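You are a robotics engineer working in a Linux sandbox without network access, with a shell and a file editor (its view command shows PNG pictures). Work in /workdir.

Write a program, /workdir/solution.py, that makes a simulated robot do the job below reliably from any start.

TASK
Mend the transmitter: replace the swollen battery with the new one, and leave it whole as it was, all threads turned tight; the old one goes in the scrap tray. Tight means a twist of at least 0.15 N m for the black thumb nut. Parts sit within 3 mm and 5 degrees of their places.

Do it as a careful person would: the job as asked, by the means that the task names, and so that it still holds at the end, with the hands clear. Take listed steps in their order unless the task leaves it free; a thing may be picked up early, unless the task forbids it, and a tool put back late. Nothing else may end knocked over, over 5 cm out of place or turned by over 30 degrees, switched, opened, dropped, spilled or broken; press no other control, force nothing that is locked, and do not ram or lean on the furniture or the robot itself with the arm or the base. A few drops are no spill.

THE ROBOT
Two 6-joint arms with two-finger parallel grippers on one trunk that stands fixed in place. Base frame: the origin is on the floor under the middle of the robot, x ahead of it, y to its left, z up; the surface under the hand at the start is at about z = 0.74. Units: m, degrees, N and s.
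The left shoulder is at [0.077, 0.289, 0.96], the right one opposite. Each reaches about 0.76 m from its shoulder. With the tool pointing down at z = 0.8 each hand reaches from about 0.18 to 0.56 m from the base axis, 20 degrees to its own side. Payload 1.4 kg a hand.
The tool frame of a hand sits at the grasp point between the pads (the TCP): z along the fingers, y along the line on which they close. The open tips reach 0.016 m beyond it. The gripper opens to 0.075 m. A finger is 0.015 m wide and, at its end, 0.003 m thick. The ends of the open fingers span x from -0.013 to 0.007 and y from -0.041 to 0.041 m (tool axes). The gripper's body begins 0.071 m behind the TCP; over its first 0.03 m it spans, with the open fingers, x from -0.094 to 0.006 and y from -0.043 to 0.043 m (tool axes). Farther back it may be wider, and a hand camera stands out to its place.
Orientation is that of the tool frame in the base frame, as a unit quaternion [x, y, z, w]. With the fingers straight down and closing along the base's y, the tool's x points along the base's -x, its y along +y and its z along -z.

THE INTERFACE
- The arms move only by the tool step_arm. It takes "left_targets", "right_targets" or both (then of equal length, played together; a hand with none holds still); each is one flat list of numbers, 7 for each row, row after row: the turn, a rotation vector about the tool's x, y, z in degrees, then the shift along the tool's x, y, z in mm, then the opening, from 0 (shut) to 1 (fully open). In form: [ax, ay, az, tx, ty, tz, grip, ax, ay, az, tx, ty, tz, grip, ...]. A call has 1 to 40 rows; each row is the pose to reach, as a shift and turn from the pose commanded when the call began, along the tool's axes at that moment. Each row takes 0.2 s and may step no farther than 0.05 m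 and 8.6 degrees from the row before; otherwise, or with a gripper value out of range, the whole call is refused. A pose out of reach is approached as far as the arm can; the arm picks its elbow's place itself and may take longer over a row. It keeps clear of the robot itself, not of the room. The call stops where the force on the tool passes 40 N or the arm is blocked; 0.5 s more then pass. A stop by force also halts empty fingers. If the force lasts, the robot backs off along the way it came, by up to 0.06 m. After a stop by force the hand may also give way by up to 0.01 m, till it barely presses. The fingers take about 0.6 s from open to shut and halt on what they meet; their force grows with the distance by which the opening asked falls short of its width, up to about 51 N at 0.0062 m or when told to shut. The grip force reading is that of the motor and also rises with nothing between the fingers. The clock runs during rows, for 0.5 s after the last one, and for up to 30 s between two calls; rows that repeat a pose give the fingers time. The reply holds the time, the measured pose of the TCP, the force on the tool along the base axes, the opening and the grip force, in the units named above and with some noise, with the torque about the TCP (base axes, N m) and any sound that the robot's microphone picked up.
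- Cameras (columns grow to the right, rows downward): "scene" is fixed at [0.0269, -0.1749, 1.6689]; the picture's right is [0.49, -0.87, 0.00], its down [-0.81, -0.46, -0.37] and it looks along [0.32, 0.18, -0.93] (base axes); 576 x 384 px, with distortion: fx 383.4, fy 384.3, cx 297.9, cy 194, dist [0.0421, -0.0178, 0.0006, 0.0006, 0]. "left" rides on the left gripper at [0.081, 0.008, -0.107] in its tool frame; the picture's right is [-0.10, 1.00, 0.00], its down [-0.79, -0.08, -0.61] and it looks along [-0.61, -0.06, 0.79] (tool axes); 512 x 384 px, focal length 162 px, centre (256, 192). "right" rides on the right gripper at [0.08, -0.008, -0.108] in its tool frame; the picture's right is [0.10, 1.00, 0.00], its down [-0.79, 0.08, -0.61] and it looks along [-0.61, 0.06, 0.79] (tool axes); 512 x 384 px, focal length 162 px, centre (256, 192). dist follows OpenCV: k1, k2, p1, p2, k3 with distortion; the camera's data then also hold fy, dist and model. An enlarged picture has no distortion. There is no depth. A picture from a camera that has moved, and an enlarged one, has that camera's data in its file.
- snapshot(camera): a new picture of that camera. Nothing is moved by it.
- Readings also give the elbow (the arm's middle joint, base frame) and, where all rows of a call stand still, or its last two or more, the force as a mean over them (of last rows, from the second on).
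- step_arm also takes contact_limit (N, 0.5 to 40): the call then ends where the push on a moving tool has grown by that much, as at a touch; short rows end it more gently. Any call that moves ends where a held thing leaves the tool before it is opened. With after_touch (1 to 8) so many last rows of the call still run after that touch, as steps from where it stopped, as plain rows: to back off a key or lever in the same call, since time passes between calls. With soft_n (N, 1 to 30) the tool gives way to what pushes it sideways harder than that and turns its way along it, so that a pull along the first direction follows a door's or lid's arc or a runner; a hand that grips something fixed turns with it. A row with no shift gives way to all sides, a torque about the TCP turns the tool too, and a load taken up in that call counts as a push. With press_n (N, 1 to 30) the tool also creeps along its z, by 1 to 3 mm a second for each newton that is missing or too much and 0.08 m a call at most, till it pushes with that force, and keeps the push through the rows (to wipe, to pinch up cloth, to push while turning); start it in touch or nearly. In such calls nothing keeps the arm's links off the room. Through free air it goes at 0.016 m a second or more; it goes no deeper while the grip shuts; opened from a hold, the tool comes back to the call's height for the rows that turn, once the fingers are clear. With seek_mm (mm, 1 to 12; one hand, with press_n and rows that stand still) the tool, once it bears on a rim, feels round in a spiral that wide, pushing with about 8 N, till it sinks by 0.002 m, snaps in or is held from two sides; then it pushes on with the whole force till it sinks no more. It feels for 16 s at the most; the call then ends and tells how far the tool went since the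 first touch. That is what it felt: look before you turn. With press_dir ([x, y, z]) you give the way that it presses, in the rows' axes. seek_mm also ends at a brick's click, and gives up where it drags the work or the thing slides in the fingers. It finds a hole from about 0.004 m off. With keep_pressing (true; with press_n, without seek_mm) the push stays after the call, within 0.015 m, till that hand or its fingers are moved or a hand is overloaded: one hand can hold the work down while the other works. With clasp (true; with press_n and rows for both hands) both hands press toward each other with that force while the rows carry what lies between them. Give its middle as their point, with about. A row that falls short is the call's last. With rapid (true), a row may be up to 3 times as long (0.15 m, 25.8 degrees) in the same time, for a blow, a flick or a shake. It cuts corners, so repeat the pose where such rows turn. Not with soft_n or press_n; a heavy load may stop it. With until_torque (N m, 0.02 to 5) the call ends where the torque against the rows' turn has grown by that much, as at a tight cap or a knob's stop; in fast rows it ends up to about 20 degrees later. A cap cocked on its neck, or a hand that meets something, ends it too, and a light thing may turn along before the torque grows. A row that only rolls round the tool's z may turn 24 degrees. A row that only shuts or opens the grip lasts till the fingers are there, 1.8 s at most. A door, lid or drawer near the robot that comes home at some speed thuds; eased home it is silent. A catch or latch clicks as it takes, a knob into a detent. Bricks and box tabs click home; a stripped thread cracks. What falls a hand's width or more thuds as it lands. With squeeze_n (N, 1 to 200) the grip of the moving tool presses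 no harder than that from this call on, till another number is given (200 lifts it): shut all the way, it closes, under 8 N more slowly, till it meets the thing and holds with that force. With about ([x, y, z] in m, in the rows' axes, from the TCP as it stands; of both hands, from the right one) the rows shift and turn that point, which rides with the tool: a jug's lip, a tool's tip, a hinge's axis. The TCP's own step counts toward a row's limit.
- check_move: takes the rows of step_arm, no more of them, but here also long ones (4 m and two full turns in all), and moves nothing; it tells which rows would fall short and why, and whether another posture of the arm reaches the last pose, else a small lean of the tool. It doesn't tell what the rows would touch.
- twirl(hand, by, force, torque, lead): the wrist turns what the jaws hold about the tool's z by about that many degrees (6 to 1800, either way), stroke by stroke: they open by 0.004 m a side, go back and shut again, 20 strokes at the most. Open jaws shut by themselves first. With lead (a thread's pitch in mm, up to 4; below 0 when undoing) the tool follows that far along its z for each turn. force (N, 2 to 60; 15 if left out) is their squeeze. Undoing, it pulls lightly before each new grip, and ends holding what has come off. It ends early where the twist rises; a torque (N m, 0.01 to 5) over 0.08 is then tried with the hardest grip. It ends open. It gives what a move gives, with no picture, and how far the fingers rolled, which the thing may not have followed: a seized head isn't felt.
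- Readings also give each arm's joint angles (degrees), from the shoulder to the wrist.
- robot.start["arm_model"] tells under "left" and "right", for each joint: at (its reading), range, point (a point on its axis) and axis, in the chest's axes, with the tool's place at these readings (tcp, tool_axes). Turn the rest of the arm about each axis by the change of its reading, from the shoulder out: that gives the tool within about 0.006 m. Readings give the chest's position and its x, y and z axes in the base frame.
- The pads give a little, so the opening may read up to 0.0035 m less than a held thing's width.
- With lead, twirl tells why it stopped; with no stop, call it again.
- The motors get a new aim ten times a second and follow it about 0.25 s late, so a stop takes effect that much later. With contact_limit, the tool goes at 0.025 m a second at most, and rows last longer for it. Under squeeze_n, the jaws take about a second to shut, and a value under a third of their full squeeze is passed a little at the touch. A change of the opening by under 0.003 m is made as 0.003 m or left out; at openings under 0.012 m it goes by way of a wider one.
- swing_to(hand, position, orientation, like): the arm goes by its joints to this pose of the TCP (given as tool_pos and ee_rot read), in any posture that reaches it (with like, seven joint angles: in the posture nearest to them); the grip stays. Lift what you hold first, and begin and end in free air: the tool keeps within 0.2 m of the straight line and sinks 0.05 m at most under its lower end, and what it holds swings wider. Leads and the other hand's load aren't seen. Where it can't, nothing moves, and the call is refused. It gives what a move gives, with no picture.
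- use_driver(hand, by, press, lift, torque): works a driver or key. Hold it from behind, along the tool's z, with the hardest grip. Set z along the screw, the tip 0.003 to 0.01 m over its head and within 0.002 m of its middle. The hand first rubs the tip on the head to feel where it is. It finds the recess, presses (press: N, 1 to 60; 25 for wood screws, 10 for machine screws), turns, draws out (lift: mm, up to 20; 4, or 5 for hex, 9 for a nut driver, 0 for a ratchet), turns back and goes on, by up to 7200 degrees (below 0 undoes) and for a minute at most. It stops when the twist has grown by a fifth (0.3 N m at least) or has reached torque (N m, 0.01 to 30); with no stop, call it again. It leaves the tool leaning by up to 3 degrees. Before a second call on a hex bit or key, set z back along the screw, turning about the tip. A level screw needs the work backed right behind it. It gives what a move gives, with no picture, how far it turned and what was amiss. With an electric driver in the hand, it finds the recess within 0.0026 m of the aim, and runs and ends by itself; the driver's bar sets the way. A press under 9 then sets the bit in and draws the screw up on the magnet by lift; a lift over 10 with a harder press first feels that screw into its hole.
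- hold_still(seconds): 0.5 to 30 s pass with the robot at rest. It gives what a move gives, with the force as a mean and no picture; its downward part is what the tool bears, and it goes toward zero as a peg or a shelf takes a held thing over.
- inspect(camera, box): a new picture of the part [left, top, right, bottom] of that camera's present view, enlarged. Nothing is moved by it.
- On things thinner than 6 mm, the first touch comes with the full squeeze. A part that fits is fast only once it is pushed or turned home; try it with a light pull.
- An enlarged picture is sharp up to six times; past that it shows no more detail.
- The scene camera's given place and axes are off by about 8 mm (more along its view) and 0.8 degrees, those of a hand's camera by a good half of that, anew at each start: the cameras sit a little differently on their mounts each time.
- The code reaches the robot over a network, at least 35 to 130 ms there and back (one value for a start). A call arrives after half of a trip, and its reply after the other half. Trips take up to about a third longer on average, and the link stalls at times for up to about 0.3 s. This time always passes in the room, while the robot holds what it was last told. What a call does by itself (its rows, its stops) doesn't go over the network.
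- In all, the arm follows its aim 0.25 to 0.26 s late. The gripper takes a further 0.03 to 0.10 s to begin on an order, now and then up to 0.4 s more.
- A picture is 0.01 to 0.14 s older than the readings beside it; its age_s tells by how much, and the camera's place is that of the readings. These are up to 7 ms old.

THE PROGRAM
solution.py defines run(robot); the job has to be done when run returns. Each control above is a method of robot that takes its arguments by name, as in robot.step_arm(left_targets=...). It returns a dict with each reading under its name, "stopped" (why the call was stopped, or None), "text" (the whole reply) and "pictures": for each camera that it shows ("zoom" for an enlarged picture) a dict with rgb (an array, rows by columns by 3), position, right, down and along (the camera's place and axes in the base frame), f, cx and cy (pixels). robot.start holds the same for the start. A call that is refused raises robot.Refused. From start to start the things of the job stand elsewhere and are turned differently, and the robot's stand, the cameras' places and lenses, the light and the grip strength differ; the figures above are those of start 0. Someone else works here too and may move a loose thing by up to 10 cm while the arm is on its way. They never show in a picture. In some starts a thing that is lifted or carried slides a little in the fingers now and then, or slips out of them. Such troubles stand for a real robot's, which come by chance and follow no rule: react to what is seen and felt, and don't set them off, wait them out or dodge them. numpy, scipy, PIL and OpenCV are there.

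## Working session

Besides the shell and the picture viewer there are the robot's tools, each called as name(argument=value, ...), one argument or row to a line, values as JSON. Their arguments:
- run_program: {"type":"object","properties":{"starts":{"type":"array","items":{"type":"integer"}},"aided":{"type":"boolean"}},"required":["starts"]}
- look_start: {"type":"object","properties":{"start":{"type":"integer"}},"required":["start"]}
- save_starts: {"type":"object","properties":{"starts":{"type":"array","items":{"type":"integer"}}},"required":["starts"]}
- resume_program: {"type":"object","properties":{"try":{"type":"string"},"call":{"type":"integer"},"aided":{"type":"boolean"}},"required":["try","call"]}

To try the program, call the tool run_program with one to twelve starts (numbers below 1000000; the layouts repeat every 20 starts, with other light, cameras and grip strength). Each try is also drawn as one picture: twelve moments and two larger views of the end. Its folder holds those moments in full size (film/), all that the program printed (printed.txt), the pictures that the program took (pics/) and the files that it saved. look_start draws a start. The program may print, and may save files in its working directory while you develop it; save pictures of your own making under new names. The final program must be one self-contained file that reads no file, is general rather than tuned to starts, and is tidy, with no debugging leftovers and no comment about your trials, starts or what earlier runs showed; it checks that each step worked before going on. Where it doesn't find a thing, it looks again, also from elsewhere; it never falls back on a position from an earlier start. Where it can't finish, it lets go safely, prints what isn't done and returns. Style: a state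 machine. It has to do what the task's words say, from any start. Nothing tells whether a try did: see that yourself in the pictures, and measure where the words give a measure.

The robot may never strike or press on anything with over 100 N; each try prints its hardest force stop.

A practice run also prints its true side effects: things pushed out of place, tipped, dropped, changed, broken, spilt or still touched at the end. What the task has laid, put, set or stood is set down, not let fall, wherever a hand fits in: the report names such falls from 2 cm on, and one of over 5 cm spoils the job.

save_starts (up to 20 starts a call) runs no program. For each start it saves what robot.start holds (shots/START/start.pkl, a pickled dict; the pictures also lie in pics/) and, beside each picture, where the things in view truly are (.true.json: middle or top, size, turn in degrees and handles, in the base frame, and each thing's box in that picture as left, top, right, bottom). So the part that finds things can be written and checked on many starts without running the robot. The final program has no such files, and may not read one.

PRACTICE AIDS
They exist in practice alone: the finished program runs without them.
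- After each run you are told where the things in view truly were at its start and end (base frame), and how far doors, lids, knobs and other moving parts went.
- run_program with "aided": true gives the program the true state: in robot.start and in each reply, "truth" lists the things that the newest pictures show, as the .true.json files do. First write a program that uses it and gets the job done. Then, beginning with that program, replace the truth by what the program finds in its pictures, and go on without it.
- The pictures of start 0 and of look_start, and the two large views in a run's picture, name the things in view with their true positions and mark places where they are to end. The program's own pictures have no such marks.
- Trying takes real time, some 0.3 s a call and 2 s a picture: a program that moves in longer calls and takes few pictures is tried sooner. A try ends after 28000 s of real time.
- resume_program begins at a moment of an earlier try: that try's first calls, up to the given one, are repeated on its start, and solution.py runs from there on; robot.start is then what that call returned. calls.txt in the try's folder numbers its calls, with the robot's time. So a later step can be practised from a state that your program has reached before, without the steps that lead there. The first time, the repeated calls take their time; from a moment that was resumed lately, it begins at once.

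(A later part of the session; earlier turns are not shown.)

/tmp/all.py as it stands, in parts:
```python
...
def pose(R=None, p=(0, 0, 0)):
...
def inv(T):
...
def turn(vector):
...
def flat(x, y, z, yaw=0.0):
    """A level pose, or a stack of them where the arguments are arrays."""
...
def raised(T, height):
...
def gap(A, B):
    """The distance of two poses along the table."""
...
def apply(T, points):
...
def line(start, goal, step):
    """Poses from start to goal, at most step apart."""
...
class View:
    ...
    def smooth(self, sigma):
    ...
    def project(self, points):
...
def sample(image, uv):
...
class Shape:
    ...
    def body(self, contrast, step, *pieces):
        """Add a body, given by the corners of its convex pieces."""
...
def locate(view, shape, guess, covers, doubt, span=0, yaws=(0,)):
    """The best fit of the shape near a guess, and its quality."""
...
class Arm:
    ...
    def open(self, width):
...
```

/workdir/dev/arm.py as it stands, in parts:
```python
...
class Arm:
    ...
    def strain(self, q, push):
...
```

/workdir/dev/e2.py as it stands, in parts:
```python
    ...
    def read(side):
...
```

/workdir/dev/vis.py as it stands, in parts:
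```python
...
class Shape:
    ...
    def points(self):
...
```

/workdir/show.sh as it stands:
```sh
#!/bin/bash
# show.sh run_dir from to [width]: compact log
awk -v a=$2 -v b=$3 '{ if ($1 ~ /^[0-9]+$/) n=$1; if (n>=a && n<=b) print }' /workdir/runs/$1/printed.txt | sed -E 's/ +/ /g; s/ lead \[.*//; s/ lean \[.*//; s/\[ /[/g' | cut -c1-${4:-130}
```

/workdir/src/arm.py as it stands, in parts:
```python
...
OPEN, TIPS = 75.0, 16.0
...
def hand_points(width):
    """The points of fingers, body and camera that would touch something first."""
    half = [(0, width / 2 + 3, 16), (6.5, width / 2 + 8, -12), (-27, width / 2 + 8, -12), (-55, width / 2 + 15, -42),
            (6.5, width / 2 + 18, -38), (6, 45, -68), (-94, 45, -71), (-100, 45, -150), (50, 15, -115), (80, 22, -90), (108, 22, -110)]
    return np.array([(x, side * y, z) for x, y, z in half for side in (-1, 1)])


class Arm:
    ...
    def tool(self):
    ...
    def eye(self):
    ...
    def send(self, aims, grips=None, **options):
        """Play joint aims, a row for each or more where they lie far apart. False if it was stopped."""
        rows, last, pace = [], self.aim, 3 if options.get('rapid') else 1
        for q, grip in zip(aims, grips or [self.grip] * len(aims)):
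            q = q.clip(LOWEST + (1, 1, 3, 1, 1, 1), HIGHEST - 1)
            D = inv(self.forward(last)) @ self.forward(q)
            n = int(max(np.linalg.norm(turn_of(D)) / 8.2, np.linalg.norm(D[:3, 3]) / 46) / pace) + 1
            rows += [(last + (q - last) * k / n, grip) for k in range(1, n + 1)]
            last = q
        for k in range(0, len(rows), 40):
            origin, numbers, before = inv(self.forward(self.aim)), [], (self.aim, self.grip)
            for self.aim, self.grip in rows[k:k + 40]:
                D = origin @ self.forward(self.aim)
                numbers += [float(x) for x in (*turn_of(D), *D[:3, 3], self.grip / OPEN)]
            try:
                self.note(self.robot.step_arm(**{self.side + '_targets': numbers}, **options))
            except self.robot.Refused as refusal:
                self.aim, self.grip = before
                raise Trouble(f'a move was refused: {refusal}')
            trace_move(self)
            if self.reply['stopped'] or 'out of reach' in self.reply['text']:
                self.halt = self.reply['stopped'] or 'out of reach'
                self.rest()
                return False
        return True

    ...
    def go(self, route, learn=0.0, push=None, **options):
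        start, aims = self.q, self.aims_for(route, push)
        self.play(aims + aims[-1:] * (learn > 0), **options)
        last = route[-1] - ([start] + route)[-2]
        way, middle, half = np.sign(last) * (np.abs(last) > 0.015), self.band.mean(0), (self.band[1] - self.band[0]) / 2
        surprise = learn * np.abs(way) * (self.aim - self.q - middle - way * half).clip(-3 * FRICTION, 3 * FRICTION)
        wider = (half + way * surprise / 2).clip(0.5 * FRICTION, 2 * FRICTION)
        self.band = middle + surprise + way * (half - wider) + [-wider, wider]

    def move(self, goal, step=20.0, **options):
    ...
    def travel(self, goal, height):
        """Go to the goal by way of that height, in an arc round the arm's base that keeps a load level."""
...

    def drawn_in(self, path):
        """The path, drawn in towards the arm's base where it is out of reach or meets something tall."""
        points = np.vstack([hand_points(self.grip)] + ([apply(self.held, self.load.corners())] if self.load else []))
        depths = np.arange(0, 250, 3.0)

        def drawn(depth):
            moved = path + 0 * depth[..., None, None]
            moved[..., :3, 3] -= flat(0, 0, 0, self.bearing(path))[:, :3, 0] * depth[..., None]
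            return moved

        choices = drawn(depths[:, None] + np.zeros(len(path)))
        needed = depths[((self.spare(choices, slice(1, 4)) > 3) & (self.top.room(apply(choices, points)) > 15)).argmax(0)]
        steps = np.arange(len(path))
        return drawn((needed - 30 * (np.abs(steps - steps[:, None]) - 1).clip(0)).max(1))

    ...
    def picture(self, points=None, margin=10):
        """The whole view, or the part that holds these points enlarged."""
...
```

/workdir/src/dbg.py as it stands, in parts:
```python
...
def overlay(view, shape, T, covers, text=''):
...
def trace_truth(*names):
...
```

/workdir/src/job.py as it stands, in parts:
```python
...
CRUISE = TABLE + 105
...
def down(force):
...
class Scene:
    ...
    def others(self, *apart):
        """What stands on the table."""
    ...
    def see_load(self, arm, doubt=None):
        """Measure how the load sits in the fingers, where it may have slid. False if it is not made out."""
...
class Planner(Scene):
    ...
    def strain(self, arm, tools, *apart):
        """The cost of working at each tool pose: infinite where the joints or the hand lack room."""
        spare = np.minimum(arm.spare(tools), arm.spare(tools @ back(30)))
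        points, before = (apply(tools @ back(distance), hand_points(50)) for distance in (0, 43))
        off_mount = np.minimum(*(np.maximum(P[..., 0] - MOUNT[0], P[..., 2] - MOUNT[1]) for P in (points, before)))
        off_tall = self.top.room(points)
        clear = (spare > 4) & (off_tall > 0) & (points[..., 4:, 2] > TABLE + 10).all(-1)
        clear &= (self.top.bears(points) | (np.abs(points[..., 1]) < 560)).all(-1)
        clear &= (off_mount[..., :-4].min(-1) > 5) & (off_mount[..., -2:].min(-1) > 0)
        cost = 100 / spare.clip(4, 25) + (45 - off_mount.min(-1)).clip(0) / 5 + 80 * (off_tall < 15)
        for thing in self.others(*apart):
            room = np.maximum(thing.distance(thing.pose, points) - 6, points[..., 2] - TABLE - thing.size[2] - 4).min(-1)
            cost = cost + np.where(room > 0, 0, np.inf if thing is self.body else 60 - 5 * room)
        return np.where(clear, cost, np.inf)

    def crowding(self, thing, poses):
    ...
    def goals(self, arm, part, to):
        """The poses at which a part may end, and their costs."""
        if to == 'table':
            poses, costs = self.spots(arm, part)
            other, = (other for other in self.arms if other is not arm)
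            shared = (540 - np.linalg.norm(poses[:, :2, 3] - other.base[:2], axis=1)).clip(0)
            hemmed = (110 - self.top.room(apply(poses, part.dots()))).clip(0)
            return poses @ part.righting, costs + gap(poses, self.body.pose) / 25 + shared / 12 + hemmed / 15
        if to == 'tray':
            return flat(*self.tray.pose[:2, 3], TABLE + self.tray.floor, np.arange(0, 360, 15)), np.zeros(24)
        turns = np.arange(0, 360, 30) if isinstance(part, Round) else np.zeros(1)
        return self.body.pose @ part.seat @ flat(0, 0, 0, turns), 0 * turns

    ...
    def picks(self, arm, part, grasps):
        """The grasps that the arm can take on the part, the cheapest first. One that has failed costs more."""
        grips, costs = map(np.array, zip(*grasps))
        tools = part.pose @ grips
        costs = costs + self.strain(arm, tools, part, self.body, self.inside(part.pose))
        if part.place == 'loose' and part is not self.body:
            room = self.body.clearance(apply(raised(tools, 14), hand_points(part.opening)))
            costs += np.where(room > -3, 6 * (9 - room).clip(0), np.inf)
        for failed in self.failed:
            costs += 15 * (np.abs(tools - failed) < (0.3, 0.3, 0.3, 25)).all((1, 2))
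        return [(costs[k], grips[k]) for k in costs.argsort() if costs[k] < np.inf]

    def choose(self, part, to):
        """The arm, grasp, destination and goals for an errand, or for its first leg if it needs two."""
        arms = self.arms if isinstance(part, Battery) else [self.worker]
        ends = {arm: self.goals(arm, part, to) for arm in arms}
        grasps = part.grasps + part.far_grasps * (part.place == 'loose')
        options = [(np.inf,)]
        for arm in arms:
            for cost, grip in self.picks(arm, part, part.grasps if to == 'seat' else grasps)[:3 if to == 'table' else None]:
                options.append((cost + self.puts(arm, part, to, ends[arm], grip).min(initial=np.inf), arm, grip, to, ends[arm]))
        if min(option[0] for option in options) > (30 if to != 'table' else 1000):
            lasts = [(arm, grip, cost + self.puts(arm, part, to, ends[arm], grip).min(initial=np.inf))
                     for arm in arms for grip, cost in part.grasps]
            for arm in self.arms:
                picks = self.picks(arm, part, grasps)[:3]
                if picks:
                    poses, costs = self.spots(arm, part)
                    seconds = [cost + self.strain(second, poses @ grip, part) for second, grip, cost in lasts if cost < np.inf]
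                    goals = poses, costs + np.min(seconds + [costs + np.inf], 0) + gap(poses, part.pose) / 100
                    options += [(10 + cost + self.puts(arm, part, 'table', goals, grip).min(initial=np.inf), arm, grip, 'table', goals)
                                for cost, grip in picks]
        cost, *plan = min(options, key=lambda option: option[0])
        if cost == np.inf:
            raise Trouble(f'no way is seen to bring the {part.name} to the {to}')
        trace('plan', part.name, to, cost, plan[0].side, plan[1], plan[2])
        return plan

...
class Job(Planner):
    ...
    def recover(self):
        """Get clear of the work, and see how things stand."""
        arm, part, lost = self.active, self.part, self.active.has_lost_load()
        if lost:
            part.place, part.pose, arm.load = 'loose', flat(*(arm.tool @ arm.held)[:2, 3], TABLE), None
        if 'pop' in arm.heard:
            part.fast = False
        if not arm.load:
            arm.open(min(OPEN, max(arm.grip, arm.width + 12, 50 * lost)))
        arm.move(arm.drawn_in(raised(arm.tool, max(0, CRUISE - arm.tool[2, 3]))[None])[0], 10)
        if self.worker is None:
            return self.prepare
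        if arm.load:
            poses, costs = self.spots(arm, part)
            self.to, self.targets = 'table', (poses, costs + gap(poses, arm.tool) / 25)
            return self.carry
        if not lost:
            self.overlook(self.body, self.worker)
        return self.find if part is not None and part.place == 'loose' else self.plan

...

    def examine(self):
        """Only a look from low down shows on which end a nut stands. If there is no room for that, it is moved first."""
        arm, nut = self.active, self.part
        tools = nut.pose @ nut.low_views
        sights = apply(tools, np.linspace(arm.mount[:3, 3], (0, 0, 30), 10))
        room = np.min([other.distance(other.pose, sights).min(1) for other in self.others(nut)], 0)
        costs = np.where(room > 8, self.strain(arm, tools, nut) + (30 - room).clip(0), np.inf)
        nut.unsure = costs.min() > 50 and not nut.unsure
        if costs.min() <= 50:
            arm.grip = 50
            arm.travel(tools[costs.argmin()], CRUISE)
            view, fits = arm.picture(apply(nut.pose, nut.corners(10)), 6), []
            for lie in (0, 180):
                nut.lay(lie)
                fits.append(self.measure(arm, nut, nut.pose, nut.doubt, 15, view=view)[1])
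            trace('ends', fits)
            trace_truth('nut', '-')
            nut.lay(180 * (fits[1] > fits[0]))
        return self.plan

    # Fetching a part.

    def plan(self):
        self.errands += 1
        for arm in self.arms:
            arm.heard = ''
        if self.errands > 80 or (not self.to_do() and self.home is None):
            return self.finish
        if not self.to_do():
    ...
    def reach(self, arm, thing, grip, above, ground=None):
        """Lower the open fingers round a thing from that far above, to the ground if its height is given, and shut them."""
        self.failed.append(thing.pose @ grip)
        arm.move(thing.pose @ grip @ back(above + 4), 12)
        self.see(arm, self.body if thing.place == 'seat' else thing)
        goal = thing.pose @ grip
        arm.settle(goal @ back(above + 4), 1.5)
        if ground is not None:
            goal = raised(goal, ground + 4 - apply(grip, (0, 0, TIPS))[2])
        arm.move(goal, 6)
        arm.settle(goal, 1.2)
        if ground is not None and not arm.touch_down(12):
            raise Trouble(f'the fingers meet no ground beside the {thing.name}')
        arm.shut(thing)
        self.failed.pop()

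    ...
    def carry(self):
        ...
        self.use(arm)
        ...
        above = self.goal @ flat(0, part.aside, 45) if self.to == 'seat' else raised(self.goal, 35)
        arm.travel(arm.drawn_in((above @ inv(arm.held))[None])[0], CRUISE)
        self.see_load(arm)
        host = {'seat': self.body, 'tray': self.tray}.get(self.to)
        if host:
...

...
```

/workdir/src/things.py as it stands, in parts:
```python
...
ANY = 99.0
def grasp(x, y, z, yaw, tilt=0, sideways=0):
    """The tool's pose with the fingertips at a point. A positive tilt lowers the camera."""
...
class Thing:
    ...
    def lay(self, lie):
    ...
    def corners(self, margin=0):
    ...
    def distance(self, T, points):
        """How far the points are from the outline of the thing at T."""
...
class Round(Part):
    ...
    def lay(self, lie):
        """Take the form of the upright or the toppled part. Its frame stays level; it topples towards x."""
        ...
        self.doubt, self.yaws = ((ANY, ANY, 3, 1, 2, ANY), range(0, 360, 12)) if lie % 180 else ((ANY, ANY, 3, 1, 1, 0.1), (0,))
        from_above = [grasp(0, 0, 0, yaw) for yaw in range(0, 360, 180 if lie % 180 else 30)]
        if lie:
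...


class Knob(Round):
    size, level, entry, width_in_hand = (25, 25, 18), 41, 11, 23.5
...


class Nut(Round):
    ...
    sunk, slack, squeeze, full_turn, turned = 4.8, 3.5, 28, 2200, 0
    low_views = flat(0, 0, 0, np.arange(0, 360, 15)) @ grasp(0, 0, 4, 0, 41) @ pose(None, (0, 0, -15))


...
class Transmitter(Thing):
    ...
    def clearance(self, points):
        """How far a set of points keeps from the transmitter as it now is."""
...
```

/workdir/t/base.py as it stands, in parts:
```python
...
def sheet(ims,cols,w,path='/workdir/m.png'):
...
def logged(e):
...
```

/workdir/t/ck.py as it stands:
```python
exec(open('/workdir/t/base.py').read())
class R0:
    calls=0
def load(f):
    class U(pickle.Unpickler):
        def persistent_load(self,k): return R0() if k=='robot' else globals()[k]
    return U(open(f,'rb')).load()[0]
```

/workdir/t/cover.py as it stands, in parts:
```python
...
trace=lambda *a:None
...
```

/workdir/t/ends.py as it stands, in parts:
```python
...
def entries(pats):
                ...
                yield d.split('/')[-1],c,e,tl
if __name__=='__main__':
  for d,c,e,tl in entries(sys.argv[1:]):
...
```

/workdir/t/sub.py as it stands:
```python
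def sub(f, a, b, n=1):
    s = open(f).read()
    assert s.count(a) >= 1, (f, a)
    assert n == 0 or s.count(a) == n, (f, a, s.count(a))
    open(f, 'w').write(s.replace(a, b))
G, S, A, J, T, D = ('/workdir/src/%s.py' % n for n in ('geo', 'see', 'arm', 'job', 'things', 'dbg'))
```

```bash
cd /workdir && python3 - <<'E'
import sys; sys.argv=['x']
exec(open('/workdir/t/ends.py').read().split("if __name__")[0])
want={('041_start156',223),('041_start156',225),('041_start21',318),('041_start21',451),('041_start21',185),('041_start92',216),('041_start92',337),('041_start92',341),('041_start131',185),('041_start45',192),('041_start68',253),('041_start68',210)}
ims=[]
for d,c,e,tl in entries(['041*']):
    if (d,c) in want:
        im=logged(e).rgb[...,::-1].copy(); cv2.putText(im,f'{d[4:]} {c} {tl}',(5,30),0,1,(0,255,255),2); ims.append(im)
sheet(ims,4,320)
E
./show.sh 041_start68 212 262 190 | grep -v "fit.*q=0.[0-5]" | cut -c1-175 | head -70
```

```text
 212 fit thumb nut q=0.78 d [-5.7 6.6 -2.9] [0. 0.1 3. ] at [257.7 47.9 743.4 y3.0 t0.0]
 212 ends 0.78
 truth black thumb nut [262. 46. 747.] yaw 23.0 tilt 0 rel [107.7 -168.2 7. ]
 truth black thumb nut [383. 107. 786.] yaw -83.0 tilt 0 rel [61.9 -40.6 46. ]
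 212 == plan t=329 cpu=39 thumb nut table
 212 INJECT flip
 212 plan thumb nut table 17.11 left [6.8 0.0 17.9 y180.0 t30.0] table
 212 == approach t=329 cpu=39 thumb nut table
 213 . l t336 [289.8 43.6 797.2 y-179.3 t29.8] F [-1.2 0.2 2.3] Mz 0.01 w39.6
 214 fit thumb nut q=0.98 d [-4.5 3.6 0.8] [0. -0. 0.] at [258.9 44.9 747.1 y0.0 t0.1]
 214 == pick t=336 cpu=39 thumb nut table
 215 . l t337 [277.2 46.8 783.4 y-179.9 t29.4] F [2.8 -1. 2.2] Mz -0.07 w39.6
 216 fit thumb nut q=1.00 d [-0.8 -1.8 0.2] [-0. 0. 0.] at [258.1 43.1 747.3 y0.0 t0.1]
 217 . l t338 [276.8 46.6 782.2 y-179.5 t29.3] F [2.3 -0.6 2.2] Mz 0.05 w39.6
 218 . l t340 [275.6 44.9 782.1 y-179.3 t29.3] F [1.1 0.4 2.6] Mz 0.02 w39.6
 219 . l t341 [275.4 44.7 782.2 y-179.4 t29.3] F [2.8 1. 3.5] Mz 0.09 w39.6
 220 . l t342 [274.3 43.9 782.2 y-179.8 t29.4] F [-0.7 2.3 2.8] Mz 0.09 w39.6
 221 . l t344 [274.6 41.1 779.1 y-178.5 t28.4] F [5. 0. 12.3] Mz 0.0 w39.6
 222 . l t345 [274.4 41.6 779.1 y-178.8 t28.4] F [4.7 0.8 12.6] Mz 0.07 w39.6
 223 . l t346 [274.0 41.9 778.2 y-179.1 t28.1] F [5.1 -0.2 15.9] Mz 0.13 w39.6
 224 . l t347 [273.0 42.9 778.4 y-179.8 t28.3] F [2.6 3. 16.6] Mz 0.19 w39.8
 225 . l t348 [273.1 42.7 778.3 y-179.8 t28.7] F [2.5 3. 20.9] Mz 0.06 w39.6
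 226 . l t349 [273.1 42.6 778.1 y-179.9 t28.7] F [3. 2. 22.2] Mz 0.03 w39.6
 227 . l t350 [273.1 42.6 778.0 y-179.7 t28.9] F [3.3 2. 23.4] Mz 0.04 w39.6
 228 . l t353 [267.0 47.5 773.9 y-179.8 t31.1] F [4.7 2. 14.9] Mz 0.22 w0.0
 229 . l t354 [267.0 47.5 774.0 y-179.9 t31.1] F [4.2 1.6 13.8] Mz 0.16 w0.0
 230 . l t355 [266.9 47.5 774.0 y-179.9 t31.1] F [3.9 2.2 14.5] Mz 0.21 w0.0
 231 . l t357 [266.9 47.5 774.0 y-179.9 t31.1] F [4.3 2.3 13.6] Mz 0.17 w0.0
pick: the fingers have missed the thumb nut
 231 == recover t=357 cpu=39 thumb nut table
 232 . l t358 [254.7 43.1 774.2 y179.9 t35.0] F [1.4 2.5 9.7] Mz 0.11 w12.0
 233 . l t360 [246.6 38.1 824.2 y179.3 t37.2] F [0.2 0. -0.7] Mz -0.01 w12.0
 234 . l t363 [438.1 160.6 840.9 y158.8 t3.6] F [2.7 -2.1 -0.5] Mz 0.01 w12.0
 235 fit transmitter q=1.00 d [3.6 -7.9 2. ] [-0.2 0.3 -1.4] at [413.7 172.1 742.0 y-81.4 t0.3]
 235 == find t=363 cpu=40 thumb nut table
 237 fit thumb nut q=0.77 d [2.8 3.2 4.6] [0. -0. 0.] at [255.6 37.2 744.6 y0.0 t0.0]
 237 fit thumb nut q=0.73 d [-13.1 -19.4 -22.4] [0. 0. -0.] at [256.2 38.2 745.6 y-0.0 t0.0]
 237 fit thumb nut q=0.76 d [6.2 8. 7.6] [0.1 -0.2 58.7] at [258.9 41.9 747.6 y58.7 t0.2]
 237 fit thumb nut q=0.78 d [7.7 10.4 7.7] [0.2 0.1 -121.3] at [260.4 44.3 747.7 y-121.3 t0.2]
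 237 fit thumb nut q=0.77 d [-10.2 -15.4 -20.1] [0. -0.1 58.8] at [259.1 42.2 747.9 y58.8 t0.1]
 237 fit thumb nut q=0.78 d [-8.7 -13. -20.1] [0.2 0. -121.2] at [260.6 44.5 747.9 y-121.2 t0.1]
 238 . l t372 [256.2 10.5 847.2 y124.8 t3.3] F [0.7 -1.1 0.2] Mz -0.03 w12.0
 240 fit thumb nut q=0.97 d [-0.1 0.7 1.2] [0. 0. 0.] at [242.7 40.1 741.2 y0.0 t0.0]
 240 == examine t=372 cpu=45 thumb nut table
 241 ## step_arm ['stopped in row 20 (left hand): the force on the tool passed its limit at 40 N (the readings are from after the stop); the commanded pose is now the measured
 241 . l t377 [228.5 57.5 771.3 y74.4 t43.1] F [0.2 0.9 -0.5] Mz -0.04 w49.9
examine: the left arm was stopped: stopped in row 20 (left hand): the force on the tool passed its limit at 40 N (the readings are from after the stop); the commanded pose is 
 242 == recover t=377 cpu=45 thumb nut table
 243 . l t379 [225.6 50.4 769.2 y72.8 t45.5] F [0.5 0.3 2.9] Mz 0.03 w62.2
 244 . l t381 [219.2 47.2 832.9 y73.3 t46.9] F [0.6 0.1 -1.4] Mz 0.02 w61.9
 245 . l t386 [429.7 153.1 839.2 y158.3 t3.9] F [-3.3 0.2 0.5] Mz -0.01 w61.9
 246 fit transmitter q=1.00 d [-1.2 -1.5 0.1] [-0.2 0.2 0.1] at [412.4 172.7 740.1 y-81.3 t0.2]
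 246 == find t=386 cpu=45 thumb nut table
 248 fit thumb nut q=0.80 d [2.1 2. 3.3] [-0. -0. 0.] at [253.0 35.4 743.3 y0.0 t0.0]
 248 fit thumb nut q=0.73 d [-4.2 -8.1 -9.9] [0. 0.1 -3. ] at [262.5 47.8 758.1 y-3.0 t0.1]
 248 fit thumb nut q=0.79 d [1.1 0.7 0.4] [0. -0.1 54.7] at [252.1 34.1 740.4 y54.7 t0.1]
 248 fit thumb nut q=0.78 d [2.7 2.9 0.3] [0.1 0. -125.2] at [253.7 36.3 740.3 y-125.2 t0.1]
 248 fit thumb nut q=0.75 d [-10.2 -15.5 -20.8] [0. -0.1 58.5] at [256.5 40.3 747.2 y58.5 t0.1]
 248 fit thumb nut q=0.74 d [-2.5 -2.6 -9.3] [-0. -0.1 -70.3] at [264.2 53.3 758.7 y-70.3 t0.1]
 249 . l t394 [254.2 7.2 848.1 y124.2 t3.3] F [1.3 -1.4 -1. ] Mz 0.01 w61.9
 251 fit thumb nut q=0.97 d [-0.1 0.2 0.4] [-0. 0. 0.] at [242.4 38.4 740.4 y0.0 t0.0]
 251 == examine t=394 cpu=50 thumb nut table
 252 . l t399 [238.2 52.7 756.2 y72.9 t43.6] F [2. 3.8 9.6] Mz -0.13 w49.0
 253 fit thumb nut q=0.67 d [11.5 -5. 0.2] [-0. 0. -0.] at [253.9 33.4 740.7 y0.0 t0.1]
 253 ends [0.6746769332700817, 0.48158782491434066]
 truth black thumb nut [257. 41. 751.] yaw 69.0 tilt 90 rel [113.7 -172.5 11. ]
 truth black thumb nut [383. 107. 786.] yaw -84.0 tilt 0 rel [61.2 -40.3 46. ]
 253 views [17 18 19]
 254 . l t403 [231.7 57.6 756.2 y75.8 t43.0] F [-1. 3.2 10.5] Mz 0.07 w48.7
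 255 fit thumb nut q=0.73 d [3.4 -2.7 0.2] [-0. 0. -0.] at [245.8 35.7 740.6 y0.0 t0.0]
```

View /workdir/m.png

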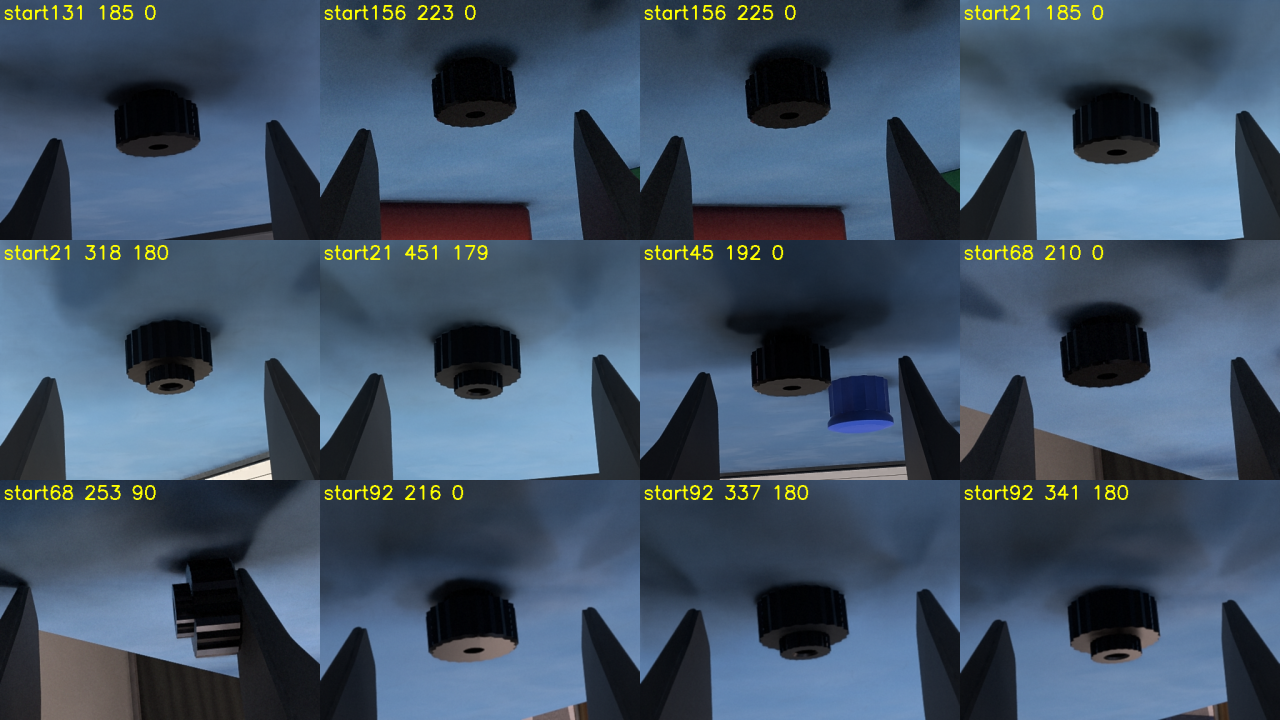

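```bash
cd /workdir && sed -n '239,246p;254,262p' runs/041_start68/calls.txt | cut -c1-260; ./show.sh 041_start68 255 280 220 | grep -v fit | cut -c1-200; grep -E "^ ?(22[0-3]|24[1-5]|252) +\. " runs/041_start68/printed.txt | sed -E 's/ +/ /g' | cut -c1-170; ls runs/041_start68/film
```

```text
239 371.8 s snapshot
240 371.9 s inspect
241 376.6 s step_arm
242 377.4 s swing_to
243 378.9 s step_arm
244 381.1 s step_arm
245 386.5 s step_arm
246 386.6 s inspect
254 402.9 s step_arm
255 403.0 s inspect
256 406.1 s step_arm
257 407.0 s swing_to
258 407.8 s step_arm
259 408.6 s swing_to
260 409.9 s step_arm
261 410.8 s swing_to
262 411.6 s step_arm
 255 ends 0.73
 truth black thumb nut [247. 43. 751.] yaw 67.0 tilt 90 rel [110.6 -182.3 11. ]
 truth black thumb nut [383. 107. 786.] yaw -84.0 tilt 0 rel [61.2 -40.3 46. ]
 256 ## step_arm ["left hand out of reach, approached as far as the arm can: row 11 (row 11: the arm would meet the robot's body; short by 0.021 m and 0.0 degrees)"]
 256 . l t406 [220.9 54.6 814.0 y103.7 t40.4] F [0.7 -0.2 1.2] Mz -0.02 w49.0
examine: the left arm was stopped: out of reach
 257 == recover t=407 cpu=51 thumb nut table
 258 ## step_arm ["left hand out of reach, approached as far as the arm can: row 1 (row 1: the arm would meet the robot's body; short by 0.009 m and 2.0 degrees)"]
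 258 . l t408 [220.3 54.4 813.8 y103.8 t40.4] F [0.3 1.1 1.2] Mz -0.02 w49.0
 260 ## step_arm ["left hand out of reach, approached as far as the arm can: row 1 (row 1: the arm would meet the robot's body; short by 0.011 m and 2.0 degrees)"]
 260 . l t410 [220.0 54.2 813.9 y103.8 t40.4] F [0.3 0.2 -0.5] Mz -0.01 w61.0
 262 ## step_arm ["left hand out of reach, approached as far as the arm can: row 1 (row 1: the arm would meet the robot's body; short by 0.008 m and 2.0 degrees)"]
 262 . l t412 [219.8 54.0 813.9 y103.8 t40.4] F [0.8 0.4 -0.3] Mz -0.02 w61.0
recover: the left arm was stopped: out of reach
 263 == recover t=412 cpu=51 thumb nut table
 264 ## step_arm ["left hand out of reach, approached as far as the arm can: row 1 (row 1: the arm would meet the robot's body; short by 0.013 m and 3.0 degrees)"]
 264 . l t413 [220.0 54.2 813.9 y103.8 t40.4] F [0.5 0.5 -0.3] Mz -0.01 w61.0
 266 ## step_arm ["left hand out of reach, approached as far as the arm can: row 1 (row 1: the arm would meet the robot's body; short by 0.011 m and 3.0 degrees)"]
 266 . l t415 [224.6 54.5 814.8 y103.4 t40.6] F [1.1 0.8 1. ] Mz -0.11 w72.7
 268 ## step_arm ["left hand out of reach, approached as far as the arm can: row 1 (row 1: the arm would meet the robot's body; short by 0.005 m and 2.0 degrees)"]
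 268 . l t416 [225.0 54.3 814.8 y103.1 t40.6] F [-0.3 1.3 0.8] Mz -0.03 w73.0
recover: the left arm was stopped: out of reach
 269 == recover t=417 cpu=51 thumb nut table
 270 ## step_arm ["left hand out of reach, approached as far as the arm can: row 1 (row 1: the arm would meet the robot's body; short by 0.013 m and 3.0 degrees)"]
 270 . l t418 [225.7 54.7 814.9 y103.3 t40.6] F [0. 0. -0.3] Mz -0.01 w73.0
 272 ## step_arm ["left hand out of reach, approached as far as the arm can: row 1 (row 1: the arm would meet the robot's body; short by 0.012 m and 3.0 degrees)"]
 272 . l t420 [225.8 54.8 814.9 y103.3 t40.6] F [0. -1.1 -0.1] Mz 0.0 w73.0
 274 ## step_arm ["left hand out of reach, approached as far as the arm can: row 1 (row 1: the arm would meet the robot's body; short by 0.012 m and 3.0 degrees)"]
 274 . l t421 [225.9 54.8 814.9 y103.3 t40.6] F [-0.1 -0.3 0. ] Mz -0.01 w73.0
 276 ## step_arm ["left hand out of reach, approached as far as the arm can: row 1 (row 1: the arm would meet the robot's body; short by 0.012 m and 3.0 degrees)"]
 276 . l t423 [225.9 54.8 814.9 y103.3 t40.6] F [0.2 0.1 0.1] Mz 0.01 w73.0
 278 ## step_arm ["left hand out of reach, approached as far as the arm can: row 1 (row 1: the arm would meet the robot's body; short by 0.005 m and 2.0 degrees)"]
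 278 . l t425 [225.4 54.5 814.9 y103.2 t40.6] F [-1.8 0.4 0.2] Mz -0.01 w73.0
recover: the left arm was stopped: out of reach
 279 == recover t=426 cpu=51 thumb nut table
STOPPED
 
 220 . l t342 [274.3 43.9 782.2 y-179.8 t29.4] F [-0.7 2.3 2.8] Mz 0.09 w39.6 lead [-0.69 1.36 -0.15 -0.99 -1.82 -0.7 ]
 221 . l t344 [274.6 41.1 779.1 y-178.5 t28.4] F [ 5. 0. 12.3] Mz 0.0 w39.6 lead [-1.12 2.79 1.9 -2.93 -2.67 -0.73]
 222 . l t345 [274.4 41.6 779.1 y-178.8 t28.4] F [ 4.7 0.8 12.6] Mz 0.07 w39.6 lead [-1.1 2.82 1.85 -2.96 -2.78 -1.69]
 223 . l t346 [274.0 41.9 778.2 y-179.1 t28.1] F [ 5.1 -0.2 15.9] Mz 0.13 w39.6 lead [-1.26 3.96 2.01 -2.86 -3.31 -2.12]
 241 . l t377 [228.5 57.5 771.3 y74.4 t43.1] F [ 0.2 0.9 -0.5] Mz -0.04 w49.9 lead [ 0.59 5.87 0.79 -5.04 -0.32 -0.98]
 243 . l t379 [225.6 50.4 769.2 y72.8 t45.5] F [0.5 0.3 2.9] Mz 0.03 w62.2 lead [-0.37 1.07 0.14 0.33 0.2 0.34]
 244 . l t381 [219.2 47.2 832.9 y73.3 t46.9] F [ 0.6 0.1 -1.4] Mz 0.02 w61.9 lead [-0.23 -0.47 -0.87 0.52 -0.32 0.09]
 245 . l t386 [429.7 153.1 839.2 y158.3 t3.9] F [-3.3 0.2 0.5] Mz -0.01 w61.9 lead [ 0.24 1.35 -1.56 0.68 0.24 0.44]
 252 . l t399 [238.2 52.7 756.2 y72.9 t43.6] F [2. 3.8 9.6] Mz -0.13 w49.0 lead [-0.17 1.83 0.91 0.4 -0.3 -0.3 ]
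00_0s.png
01_25s.png
02_49s.png
03_71s.png
04_96s.png
05_121s.png
06_149s.png
07_188s.png
08_237s.png
09_307s.png
10_360s.png
11_426s.png
```

```bash
cd /workdir && cat > /tmp/b.py <<'E'
exec(open('/workdir/t/ck.py').read())
import re
B=[]
for d in sorted(glob.glob('/workdir/runs/039*')+glob.glob('/workdir/runs/036*')+glob.glob('/workdir/runs/033*')):
    for f in sorted(glob.glob(d+'/ck_*_plan.pkl')):
        try: j=load(f)
        except Exception as e: continue
        a=j.active
        if a: B.append(np.r_[a.band.mean(0),(a.band[1]-a.band[0])/2])
B=np.array(B); np.set_printoptions(precision=2); print(len(B)); print(np.percentile(B,[0,2,50,98,100],axis=0))
for c in ('0212_plan','0231_recover','0240_examine','0251_examine'):
    a=load(f'/workdir/runs/041_start68/ck_{c}.pkl').active; print(c,a.band.mean(0),(a.band[1]-a.band[0])/2)
L=pickle.load(open('/workdir/runs/041_start68/log.pkl','rb'))
ims=[]
for c in (237,240):
    e=[x for x in L if x['call']==c][0]; v=logged(e); ims.append(overlay(v,Nut('n').shape,e['T'],e['covers']))
    n=Nut('n'); n.lay(90)
    for yaws in np.array_split(n.yaws,2):
        T,q=locate(v,n.shape,e['guess'],e['covers'],(ANY,ANY,15,1,2,ANY),16,yaws); print(c,q)
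    ims.append(overlay(v,n.shape,T,e['covers']))
sheet(ims,4,320)
E
python3 /tmp/b.py; grep -E "^ ?22[1-7] +fit" runs/041_start156/printed.txt | sed -E 's/ +/ /g' | cut -c1-170
```

```text
258
[[-0.28 -0.42 -0.59 -0.43 -0.15 -0.36  0.11  0.48  0.24  0.18  0.15  0.2 ]
 [-0.23 -0.39 -0.53 -0.28 -0.12 -0.19  0.13  0.53  0.27  0.18  0.22  0.22]
 [-0.02 -0.07 -0.1   0.01  0.01  0.01  0.22  0.7   0.44  0.34  0.34  0.36]
 [ 0.15  0.2   0.18  0.34  0.17  0.31  0.35  0.91  0.62  0.54  0.49  0.49]
 [ 0.34  0.25  0.35  0.59  0.26  0.33  0.36  0.99  0.69  0.61  0.6   0.56]]
0212_plan [-0.09 -0.13 -0.16 -0.03  0.04  0.19] [0.19 0.71 0.52 0.37 0.36 0.4 ]
0231_recover [-0.97  3.98  0.55 -2.23 -2.95 -1.29] [0.44 1.3  0.96 0.72 0.6  0.76]
0240_examine [-0.97  3.98  0.55 -2.23 -2.95 -1.29] [0.44 1.3  0.96 0.72 0.6  0.76]
0251_examine [-0.97  3.98  0.55 -2.23 -2.95 -1.29] [0.44 1.3  0.96 0.72 0.6  0.76]
237 0.7603052014562778
237 0.7778861595938511
240 0.5438556312195463
240 0.5193725758647227
 221 fit thumb nut q=1.00 d [-2.1 1.2 9.4] [-0. 0. 0.] at [315.8 21.1 749.4 y0.0 t0.0] lean [-0.1 -2.7 -0. ] lift 2.6
 223 fit thumb nut q=0.39 d [-12.3 21.1 -0.1] [ 0. 0. -3.] at [303.5 42.1 749.3 y-3.0 t0.0] lean [-0.1 -2.7 -0. ] lift 2.6
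 223 fit thumb nut q=0.68 d [-0.6 3.2 -5.6] [-0. 0.1 0. ] at [315.2 24.3 743.9 y0.0 t0.1] lean [-0.1 -2.7 -0. ] lift 2.6
 225 fit thumb nut q=0.68 d [-1.5 1.8 -5.6] [-0. 0.1 0. ] at [314.3 22.8 743.8 y0.0 t0.1] lean [-0.1 -2.7 -0. ] lift 2.6
 227 fit thumb nut q=0.66 d [-0.3 3.6 -5.5] [-0. 0.1 0. ] at [315.4 24.7 744.0 y-0.0 t0.1] lean [-0.1 -2.7 -0. ] lift 2.6
```

View /workdir/m.png

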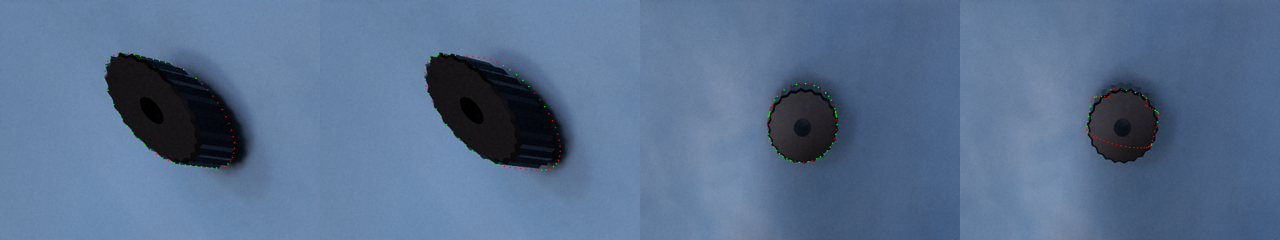

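```bash
cd /workdir && cat > /tmp/b.py <<'E'
import sys; sys.argv=['x']
exec(open('/workdir/t/ends.py').read().split("if __name__")[0])
def top_width(view, seen):
    middle = apply(seen, (0, 0, 7))
    scale = view.f / middle[2]
    across, up = np.meshgrid(np.arange(-30, 30, 0.25), np.arange(-20, 30, 0.25))
    uv = view.project(middle) + scale * np.dstack([across, up])
    mask = sample((~view.mask('table')).astype(np.uint8), uv)
    dark = cv2.blur(sample(view.smooth(0.6), uv).sum(2), (72, 24)) + 1e3 * (np.maximum(np.abs(across), np.abs(up)) > 14)
    row, column = np.unravel_index(dark.argmin(), dark.shape)
    widths = mask[row:, column - 54:column + 54].sum(1) / 4
    end=(widths < 3).argmax()
    im=sample(view.rgb,uv)[...,::-1].copy(); im[mask>0,2]=150; cv2.circle(im,(int(column),int(row)),3,(0,255,0)); cv2.line(im,(0,int(row+end)),(20,int(row+end)),(0,255,255))
    return widths[end - 7], widths[:end].max(initial=0), end/4, im
R=[];ims=[]
for d,c,e,tl in entries(['040*','041*']):
    if tl in (90,None) or e['quality']==0: continue
    w,m,end,im=top_width(logged(e),e['guess']); R.append((tl>90,w,m,end)); cv2.putText(im,f'{tl} {w:.0f}',(5,20),0,0.6,(0,255,255),2); ims.append(im)
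R=np.array(R)
for k in (0,1): print(k,len(R[R[:,0]==k]),np.sort(R[R[:,0]==k,1]),R[R[:,0]==k,2].min(),R[R[:,0]==k,2].max())
sheet(ims[::2],8,160)
E
python3 /tmp/b.py
```

```text
0 48 [ 4.  17.  17.2 17.5 17.5 17.5 17.5 17.5 17.5 17.5 17.5 17.8 17.8 17.8 17.8 17.8 18.  18.  18.  18.2 18.2 18.2 18.2 18.2 18.2 18.2 18.5 18.5 18.5 18.5 18.8 18.8 18.8 18.8 18.8 18.8 19.  19.  19.  19.  19.  19.  19.2
 19.2 19.5 19.8 27.  27. ] 0.0 26.0
1 20 [11.5 11.8 12.  12.  12.  12.  12.  12.  12.  12.  12.2 12.2 12.2 12.2 12.2 12.2 12.2 12.5 12.5 12.5] 21.75 23.0
```

View /workdir/m.png

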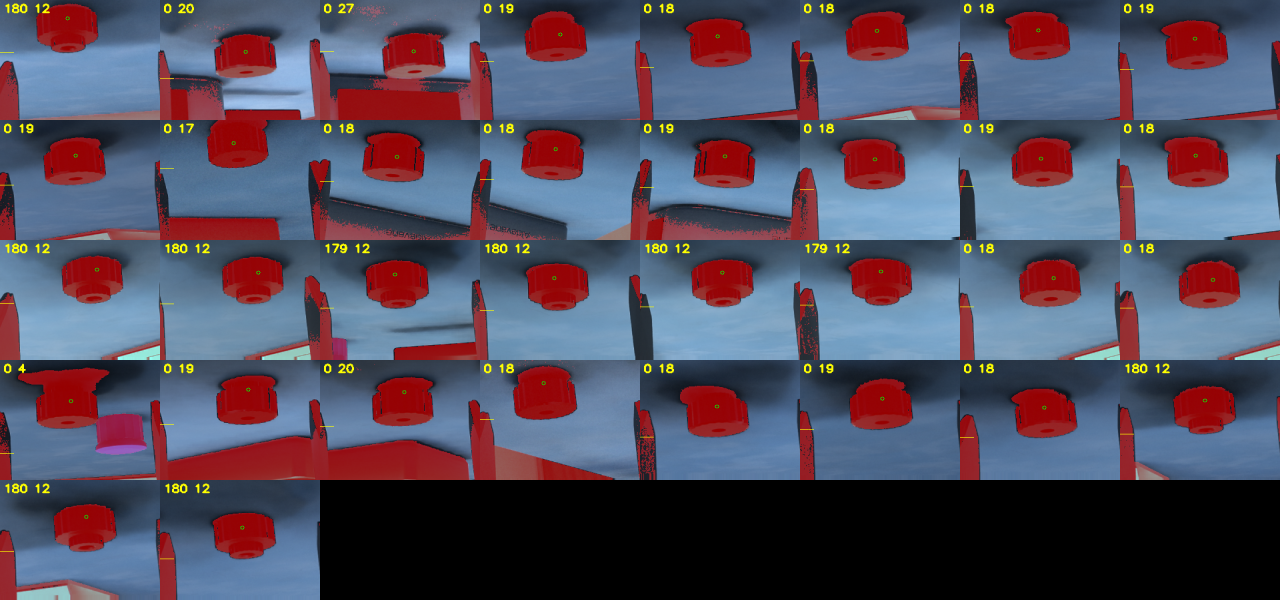

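```bash
cd /workdir && cat > /tmp/e.py <<'E'
exec(open('/workdir/t/sub.py').read())
s=open(J).read()
a=s.index('    def examine(self):'); b=s.index('    # Fetching a part.')
s=s[:a]+'''    def examine(self):
        """Only a look from low down shows on which end a nut stands. If there is no room for that, it is moved first."""
        arm, nut = self.active, self.part
        for _ in range(2):
            tools = nut.pose @ nut.low_views
            sights = apply(tools, np.linspace(arm.mount[:3, 3], (-60, 0, 110), 14))
            room = np.min([other.distance(other.pose, sights).min(1) for other in self.others(nut)], 0)
            costs = np.where(room > 8, self.strain(arm, tools, nut) + (30 - room).clip(0), np.inf)
            if costs.min() > 50:
                break
            self.failed.append(tools[costs.argmin()])
            arm.grip = 50
            arm.travel(tools[costs.argmin()], CRUISE)
            width = nut.top_width(arm.picture(apply(nut.pose, nut.corners(10)), 6), inv(arm.eye) @ nut.pose)
            trace('ends', width)
            trace_truth('nut', '-')
            if 10 < width < 22:
                nut.lay(180 * (width < 15))
                nut.unsure = False
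                return self.plan
        nut.unsure = not nut.unsure
        return self.plan

'''+s[b:]
open(J,'w').write(s)
sub(T,'''@ grasp(0, 0, 4, 0, 41) @ pose(None, (0, 0, -15))
''','''@ grasp(0, 0, 6, 0, 41) @ pose(None, (0, 0, -15))

    @staticmethod
    def top_width(view, T):
        """How wide the nut near T shows against the table just short of its top, in a look from low down."""
        middle = apply(T, (0, 0, 7))
        across, up = np.meshgrid(np.arange(-30, 30, 0.25), np.arange(-20, 30, 0.25))
        uv = view.project(middle) + np.dstack([across, up]) * view.f / middle[2]
        light = cv2.blur(sample(view.smooth(0.6), uv).sum(2), (72, 24))
        row, column = np.unravel_index(np.where(np.maximum(np.abs(across), np.abs(up)) < 14, light, np.inf).argmin(), light.shape)
        widths = sample((~view.mask('table')).astype(np.uint8), uv)[row:, column - 54:column + 54].sum(1) / 4
        return widths[(widths < 3).argmax() - 7]
''')
s=open(T).read()
a=s.index("        from_above = [grasp(0, 0, 0, yaw)"); b=s.index('class Knob(Round)')
s=s[:a]+'''
        def grip(yaw, tilt=0, sideways=0):
            tips = abs(tilt) / 9 + abs(sideways) / 3
            return flat(0, 0, 0, yaw) @ grasp((middle - tips) * np.tan(np.radians(tilt)), 0, tips, 0, tilt, sideways)

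        yaws, rolls = ((0, 180), (0, -20, 20)) if lie % 180 else (range(0, 360, 30), (0,))
        self.far_grasps = [(grip(yaw, tilt, roll), 25 * (lie > 0) + tilt / 3 + abs(roll))
                           for yaw in yaws for tilt in (0, 18, 34) for roll in rolls if lie or tilt]
        self.grasps = [(grip(0, -30), 0), (grip(180, 42), 0)] if lie else [(grip(yaw), 0) for yaw in yaws]
        self.righting = pose(turn([0, -72, 0]), (0, 0, 17)) @ flat(0, 0, -middle) if lie else np.eye(4)


'''+s[b:]
open(T,'w').write(s)
sub(J,"goal = raised(goal, ground + 4 - apply(grip, (0, 0, TIPS))[2])","goal = raised(goal, ground + 4 - apply(grip, hand_points(thing.opening)[:2])[:, 2].min())")
sub(J,'''        for failed in self.failed:
            costs += 15 * (np.abs(tools - failed) < (0.3, 0.3, 0.3, 25)).all((1, 2))
''','')
sub(J,'''        return np.where(clear, cost, np.inf)
''','''        for failed in self.failed:
            cost = cost + 15 * (np.abs(tools - failed) < (0.3, 0.3, 0.3, 25)).all((-1, -2))
        return np.where(clear, cost, np.inf)
''')
sub(J,'''"""The cost of working at each tool pose: infinite where the joints or the hand lack room."""''','''"""The cost of working at each tool pose: infinite where the joints or the hand lack room, higher where it has failed."""''')
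sub(J,"the cheapest first. One that has failed costs more.","the cheapest first.")
sub(J,'''            room = self.body.clearance(apply(raised(tools, 14), hand_points(part.opening)))
''','''            points = apply(tools, hand_points(part.opening))
            points[:, :6, 2] += 14
            room = self.body.clearance(points)
''')
sub(A,"(6, 45, -68), (-94, 45, -71), (-100, 45, -150),","(6, 45, -68), (-45, 45, -70), (-94, 45, -71), (-94, 15, -71), (-100, 45, -150),\n           ")
sub(A,'''        self.band = middle + surprise + way * (half - wider) + [-wider, wider]''','''        self.band = (middle + surprise + way * (half - wider)).clip(-0.6, 0.6) + [-wider, wider]''')
sub(A,'''                self.halt = self.reply['stopped'] or 'out of reach'
''','''                self.halt = self.reply['stopped'] or ('too near the body' if "robot's body" in self.reply['text'] else 'out of reach')
''')
sub(A,'''    def drawn_in(self, path):''','''    def rise(self, height):
        """Go straight up to that height; if the robot's body was in the way, go away from it first."""
        if self.halt == 'too near the body':
            self.move(flat(25, 0, 0) @ self.tool, 10)
        self.halt = ''
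        self.move(self.drawn_in(raised(self.tool, max(0, height - self.tool[2, 3]))[None])[0], 10)

    def drawn_in(self, path):''')
sub(J,"        arm.move(arm.drawn_in(raised(arm.tool, max(0, CRUISE - arm.tool[2, 3]))[None])[0], 10)\n","        arm.rise(CRUISE)\n")
sub(J,'''        arm.travel(arm.drawn_in((above @ inv(arm.held))[None])[0], CRUISE)
        self.see_load(arm)
''','''        self.failed.append(self.goal @ inv(arm.held))
        arm.travel(arm.drawn_in((above @ inv(arm.held))[None])[0], CRUISE)
        self.failed.pop()
        self.see_load(arm)
''')
sub(J,'''        ends = {arm: self.goals(arm, part, to) for arm in arms}
''','''        if part.lie == 180:    # it can be toppled any way
            poses = part.pose @ flat(0, 0, 0, np.arange(0, 360, 15))
            part.pose = poses[np.min([self.strain(self.worker, poses @ grip, part) for grip, _ in part.grasps], 0).argmin()]
        ends = {arm: self.goals(arm, part, to) for arm in arms}
''')
sub(J,'''            return poses @ part.righting, costs + gap(poses, self.body.pose) / 25 + shared / 12 + hemmed / 15
''','''            far = (np.linalg.norm(poses[:, :2, 3] - arm.base[:2], axis=1) - 400).clip(0) * (part.lie > 0)
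            return poses @ part.righting, costs + gap(poses, self.body.pose) / 25 + shared / 12 + hemmed / 15 + far / 5
''')
E
python3 /tmp/e.py; sed -n '/^def hand_points/,/return/p' src/arm.py; cp -r runs/040_start113 /tmp/keep040; python3 t/cover.py v 2>&1 | cut -c1-220 | tail -30
```

```text
def hand_points(width):
    """The points of fingers, body and camera that would touch something first."""
    half = [(0, width / 2 + 3, 16), (6.5, width / 2 + 8, -12), (-27, width / 2 + 8, -12), (-55, width / 2 + 15, -42),
            (6.5, width / 2 + 18, -38), (6, 45, -68), (-45, 45, -70), (-94, 45, -71), (-94, 15, -71), (-100, 45, -150),
            (50, 15, -115), (80, 22, -90), (108, 22, -110)]
    return np.array([(x, side * y, z) for x, y, z in half for side in (-1, 1)])
0 screen board [514.9 239.5 740.0 y-0.5 t0.0] 2/4 [(574, 239, -15), (585, 310, 14)]
1 thumb nut [281.1 518.7 741.1 y-120.3 t0.3] 1/14 [(210, 589, -105)]
2 thumb nut [299.2 537.9 743.7 y-120.0 t0.3] 1/11 [(256, 580, -104)]
3 new battery [599.2 -85.3 737.8 y-122.6 t0.8] 3/12 [(659, -85, -137), (699, -85, -137), (641, -42, -107)]
3 thumb nut [277.8 479.2 738.1 y179.9 t0.3] 1/13 [(177, 479, 164)]
3 stick knob [435.2 340.0 740.7 y-179.7 t0.2] 2/10 [(495, 340, 165), (505, 269, -164)]
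4 screen board [518.0 378.2 740.0 y29.8 t0.0] 1/8 [(618, 378, 14)]
7 stick knob [539.7 442.9 742.5 y-120.0 t0.3] 2/9 [(599, 442, -134), (582, 400, -104)]
8 thumb nut [559.5 341.0 739.0 y-60.0 t0.1] 3/10 [(619, 341, -75), (601, 383, -45), (601, 298, -45)]
10 stick knob [500.6 82.3 742.4 y-29.8 t0.2] 1/7 [(571, 11, -14)]
10 stick knob [481.3 23.1 742.7 y-30.0 t0.1] 1/10 [(581, 23, -44)]
12 thumb nut [500.4 59.1 740.4 y-119.8 t0.4] 1/9 [(600, 59, -134)]
13 thumb nut [514.7 140.7 740.3 y-90.2 t0.2] 1/5 [(557, 98, -75)]
13 stick knob [518.8 260.9 741.0 y-89.9 t0.2] 1/11 [(589, 190, -74)]
13 stick knob [521.2 200.3 740.2 y-90.5 t0.6] 1/8 [(621, 200, -105)]
14 new battery [624.0 6.7 739.8 y99.0 t0.8] 3/13 [(684, 6, 83), (666, 49, 113), (694, 77, 113)]
14 thumb nut [400.6 603.8 743.7 y0.0 t0.0] 2/15 [(329, 674, 15), (300, 603, -14)]
14 thumb nut [361.1 559.4 742.0 y-149.8 t0.1] 2/13 [(318, 601, -134), (301, 559, -164)]
15 new battery [625.2 -240.9 725.5 y-121.7 t4.2] 1/16 [(725, -240, -136)]
15 thumb nut [458.1 333.3 735.9 y0.0 t0.1] 1/10 [(518, 333, -14)]
15 stick knob [479.4 200.8 740.2 y-89.9 t0.1] 2/7 [(521, 243, -74), (521, 158, -74)]
15 stick knob [475.2 261.1 736.3 y-29.9 t0.5] 2/11 [(517, 303, -14), (517, 218, -14)]
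16 thumb nut [559.6 259.4 741.0 y-29.9 t0.1] 2/7 [(601, 301, -14), (601, 216, -14)]
17 thumb nut [460.1 459.8 740.9 y-119.9 t0.2] 3/8 [(502, 502, -104), (530, 530, -104), (530, 389, -104)]
17 thumb nut [461.4 520.5 741.5 y-90.1 t0.4] 2/13 [(521, 520, -105), (503, 478, -75)]
17 stick knob [274.7 181.8 742.2 y-120.1 t0.3] 1/12 [(174, 181, -135)]
17 stick knob [481.7 141.9 742.7 y-90.0 t0.0] 1/7 [(524, 184, -74)]
18 screen board [256.2 454.9 740.0 y-0.3 t0.0] 2/6 [(213, 497, 14), (213, 412, 14)]
19 thumb nut [576.4 279.8 740.1 y-59.9 t0.1] 1/12 [(676, 279, -74)]
{'new battery': [225, 8], 'screen board': [111, 5], 'face plate': [53, 0], 'thumb nut': [478, 21], 'stick knob': [440, 14]}
```

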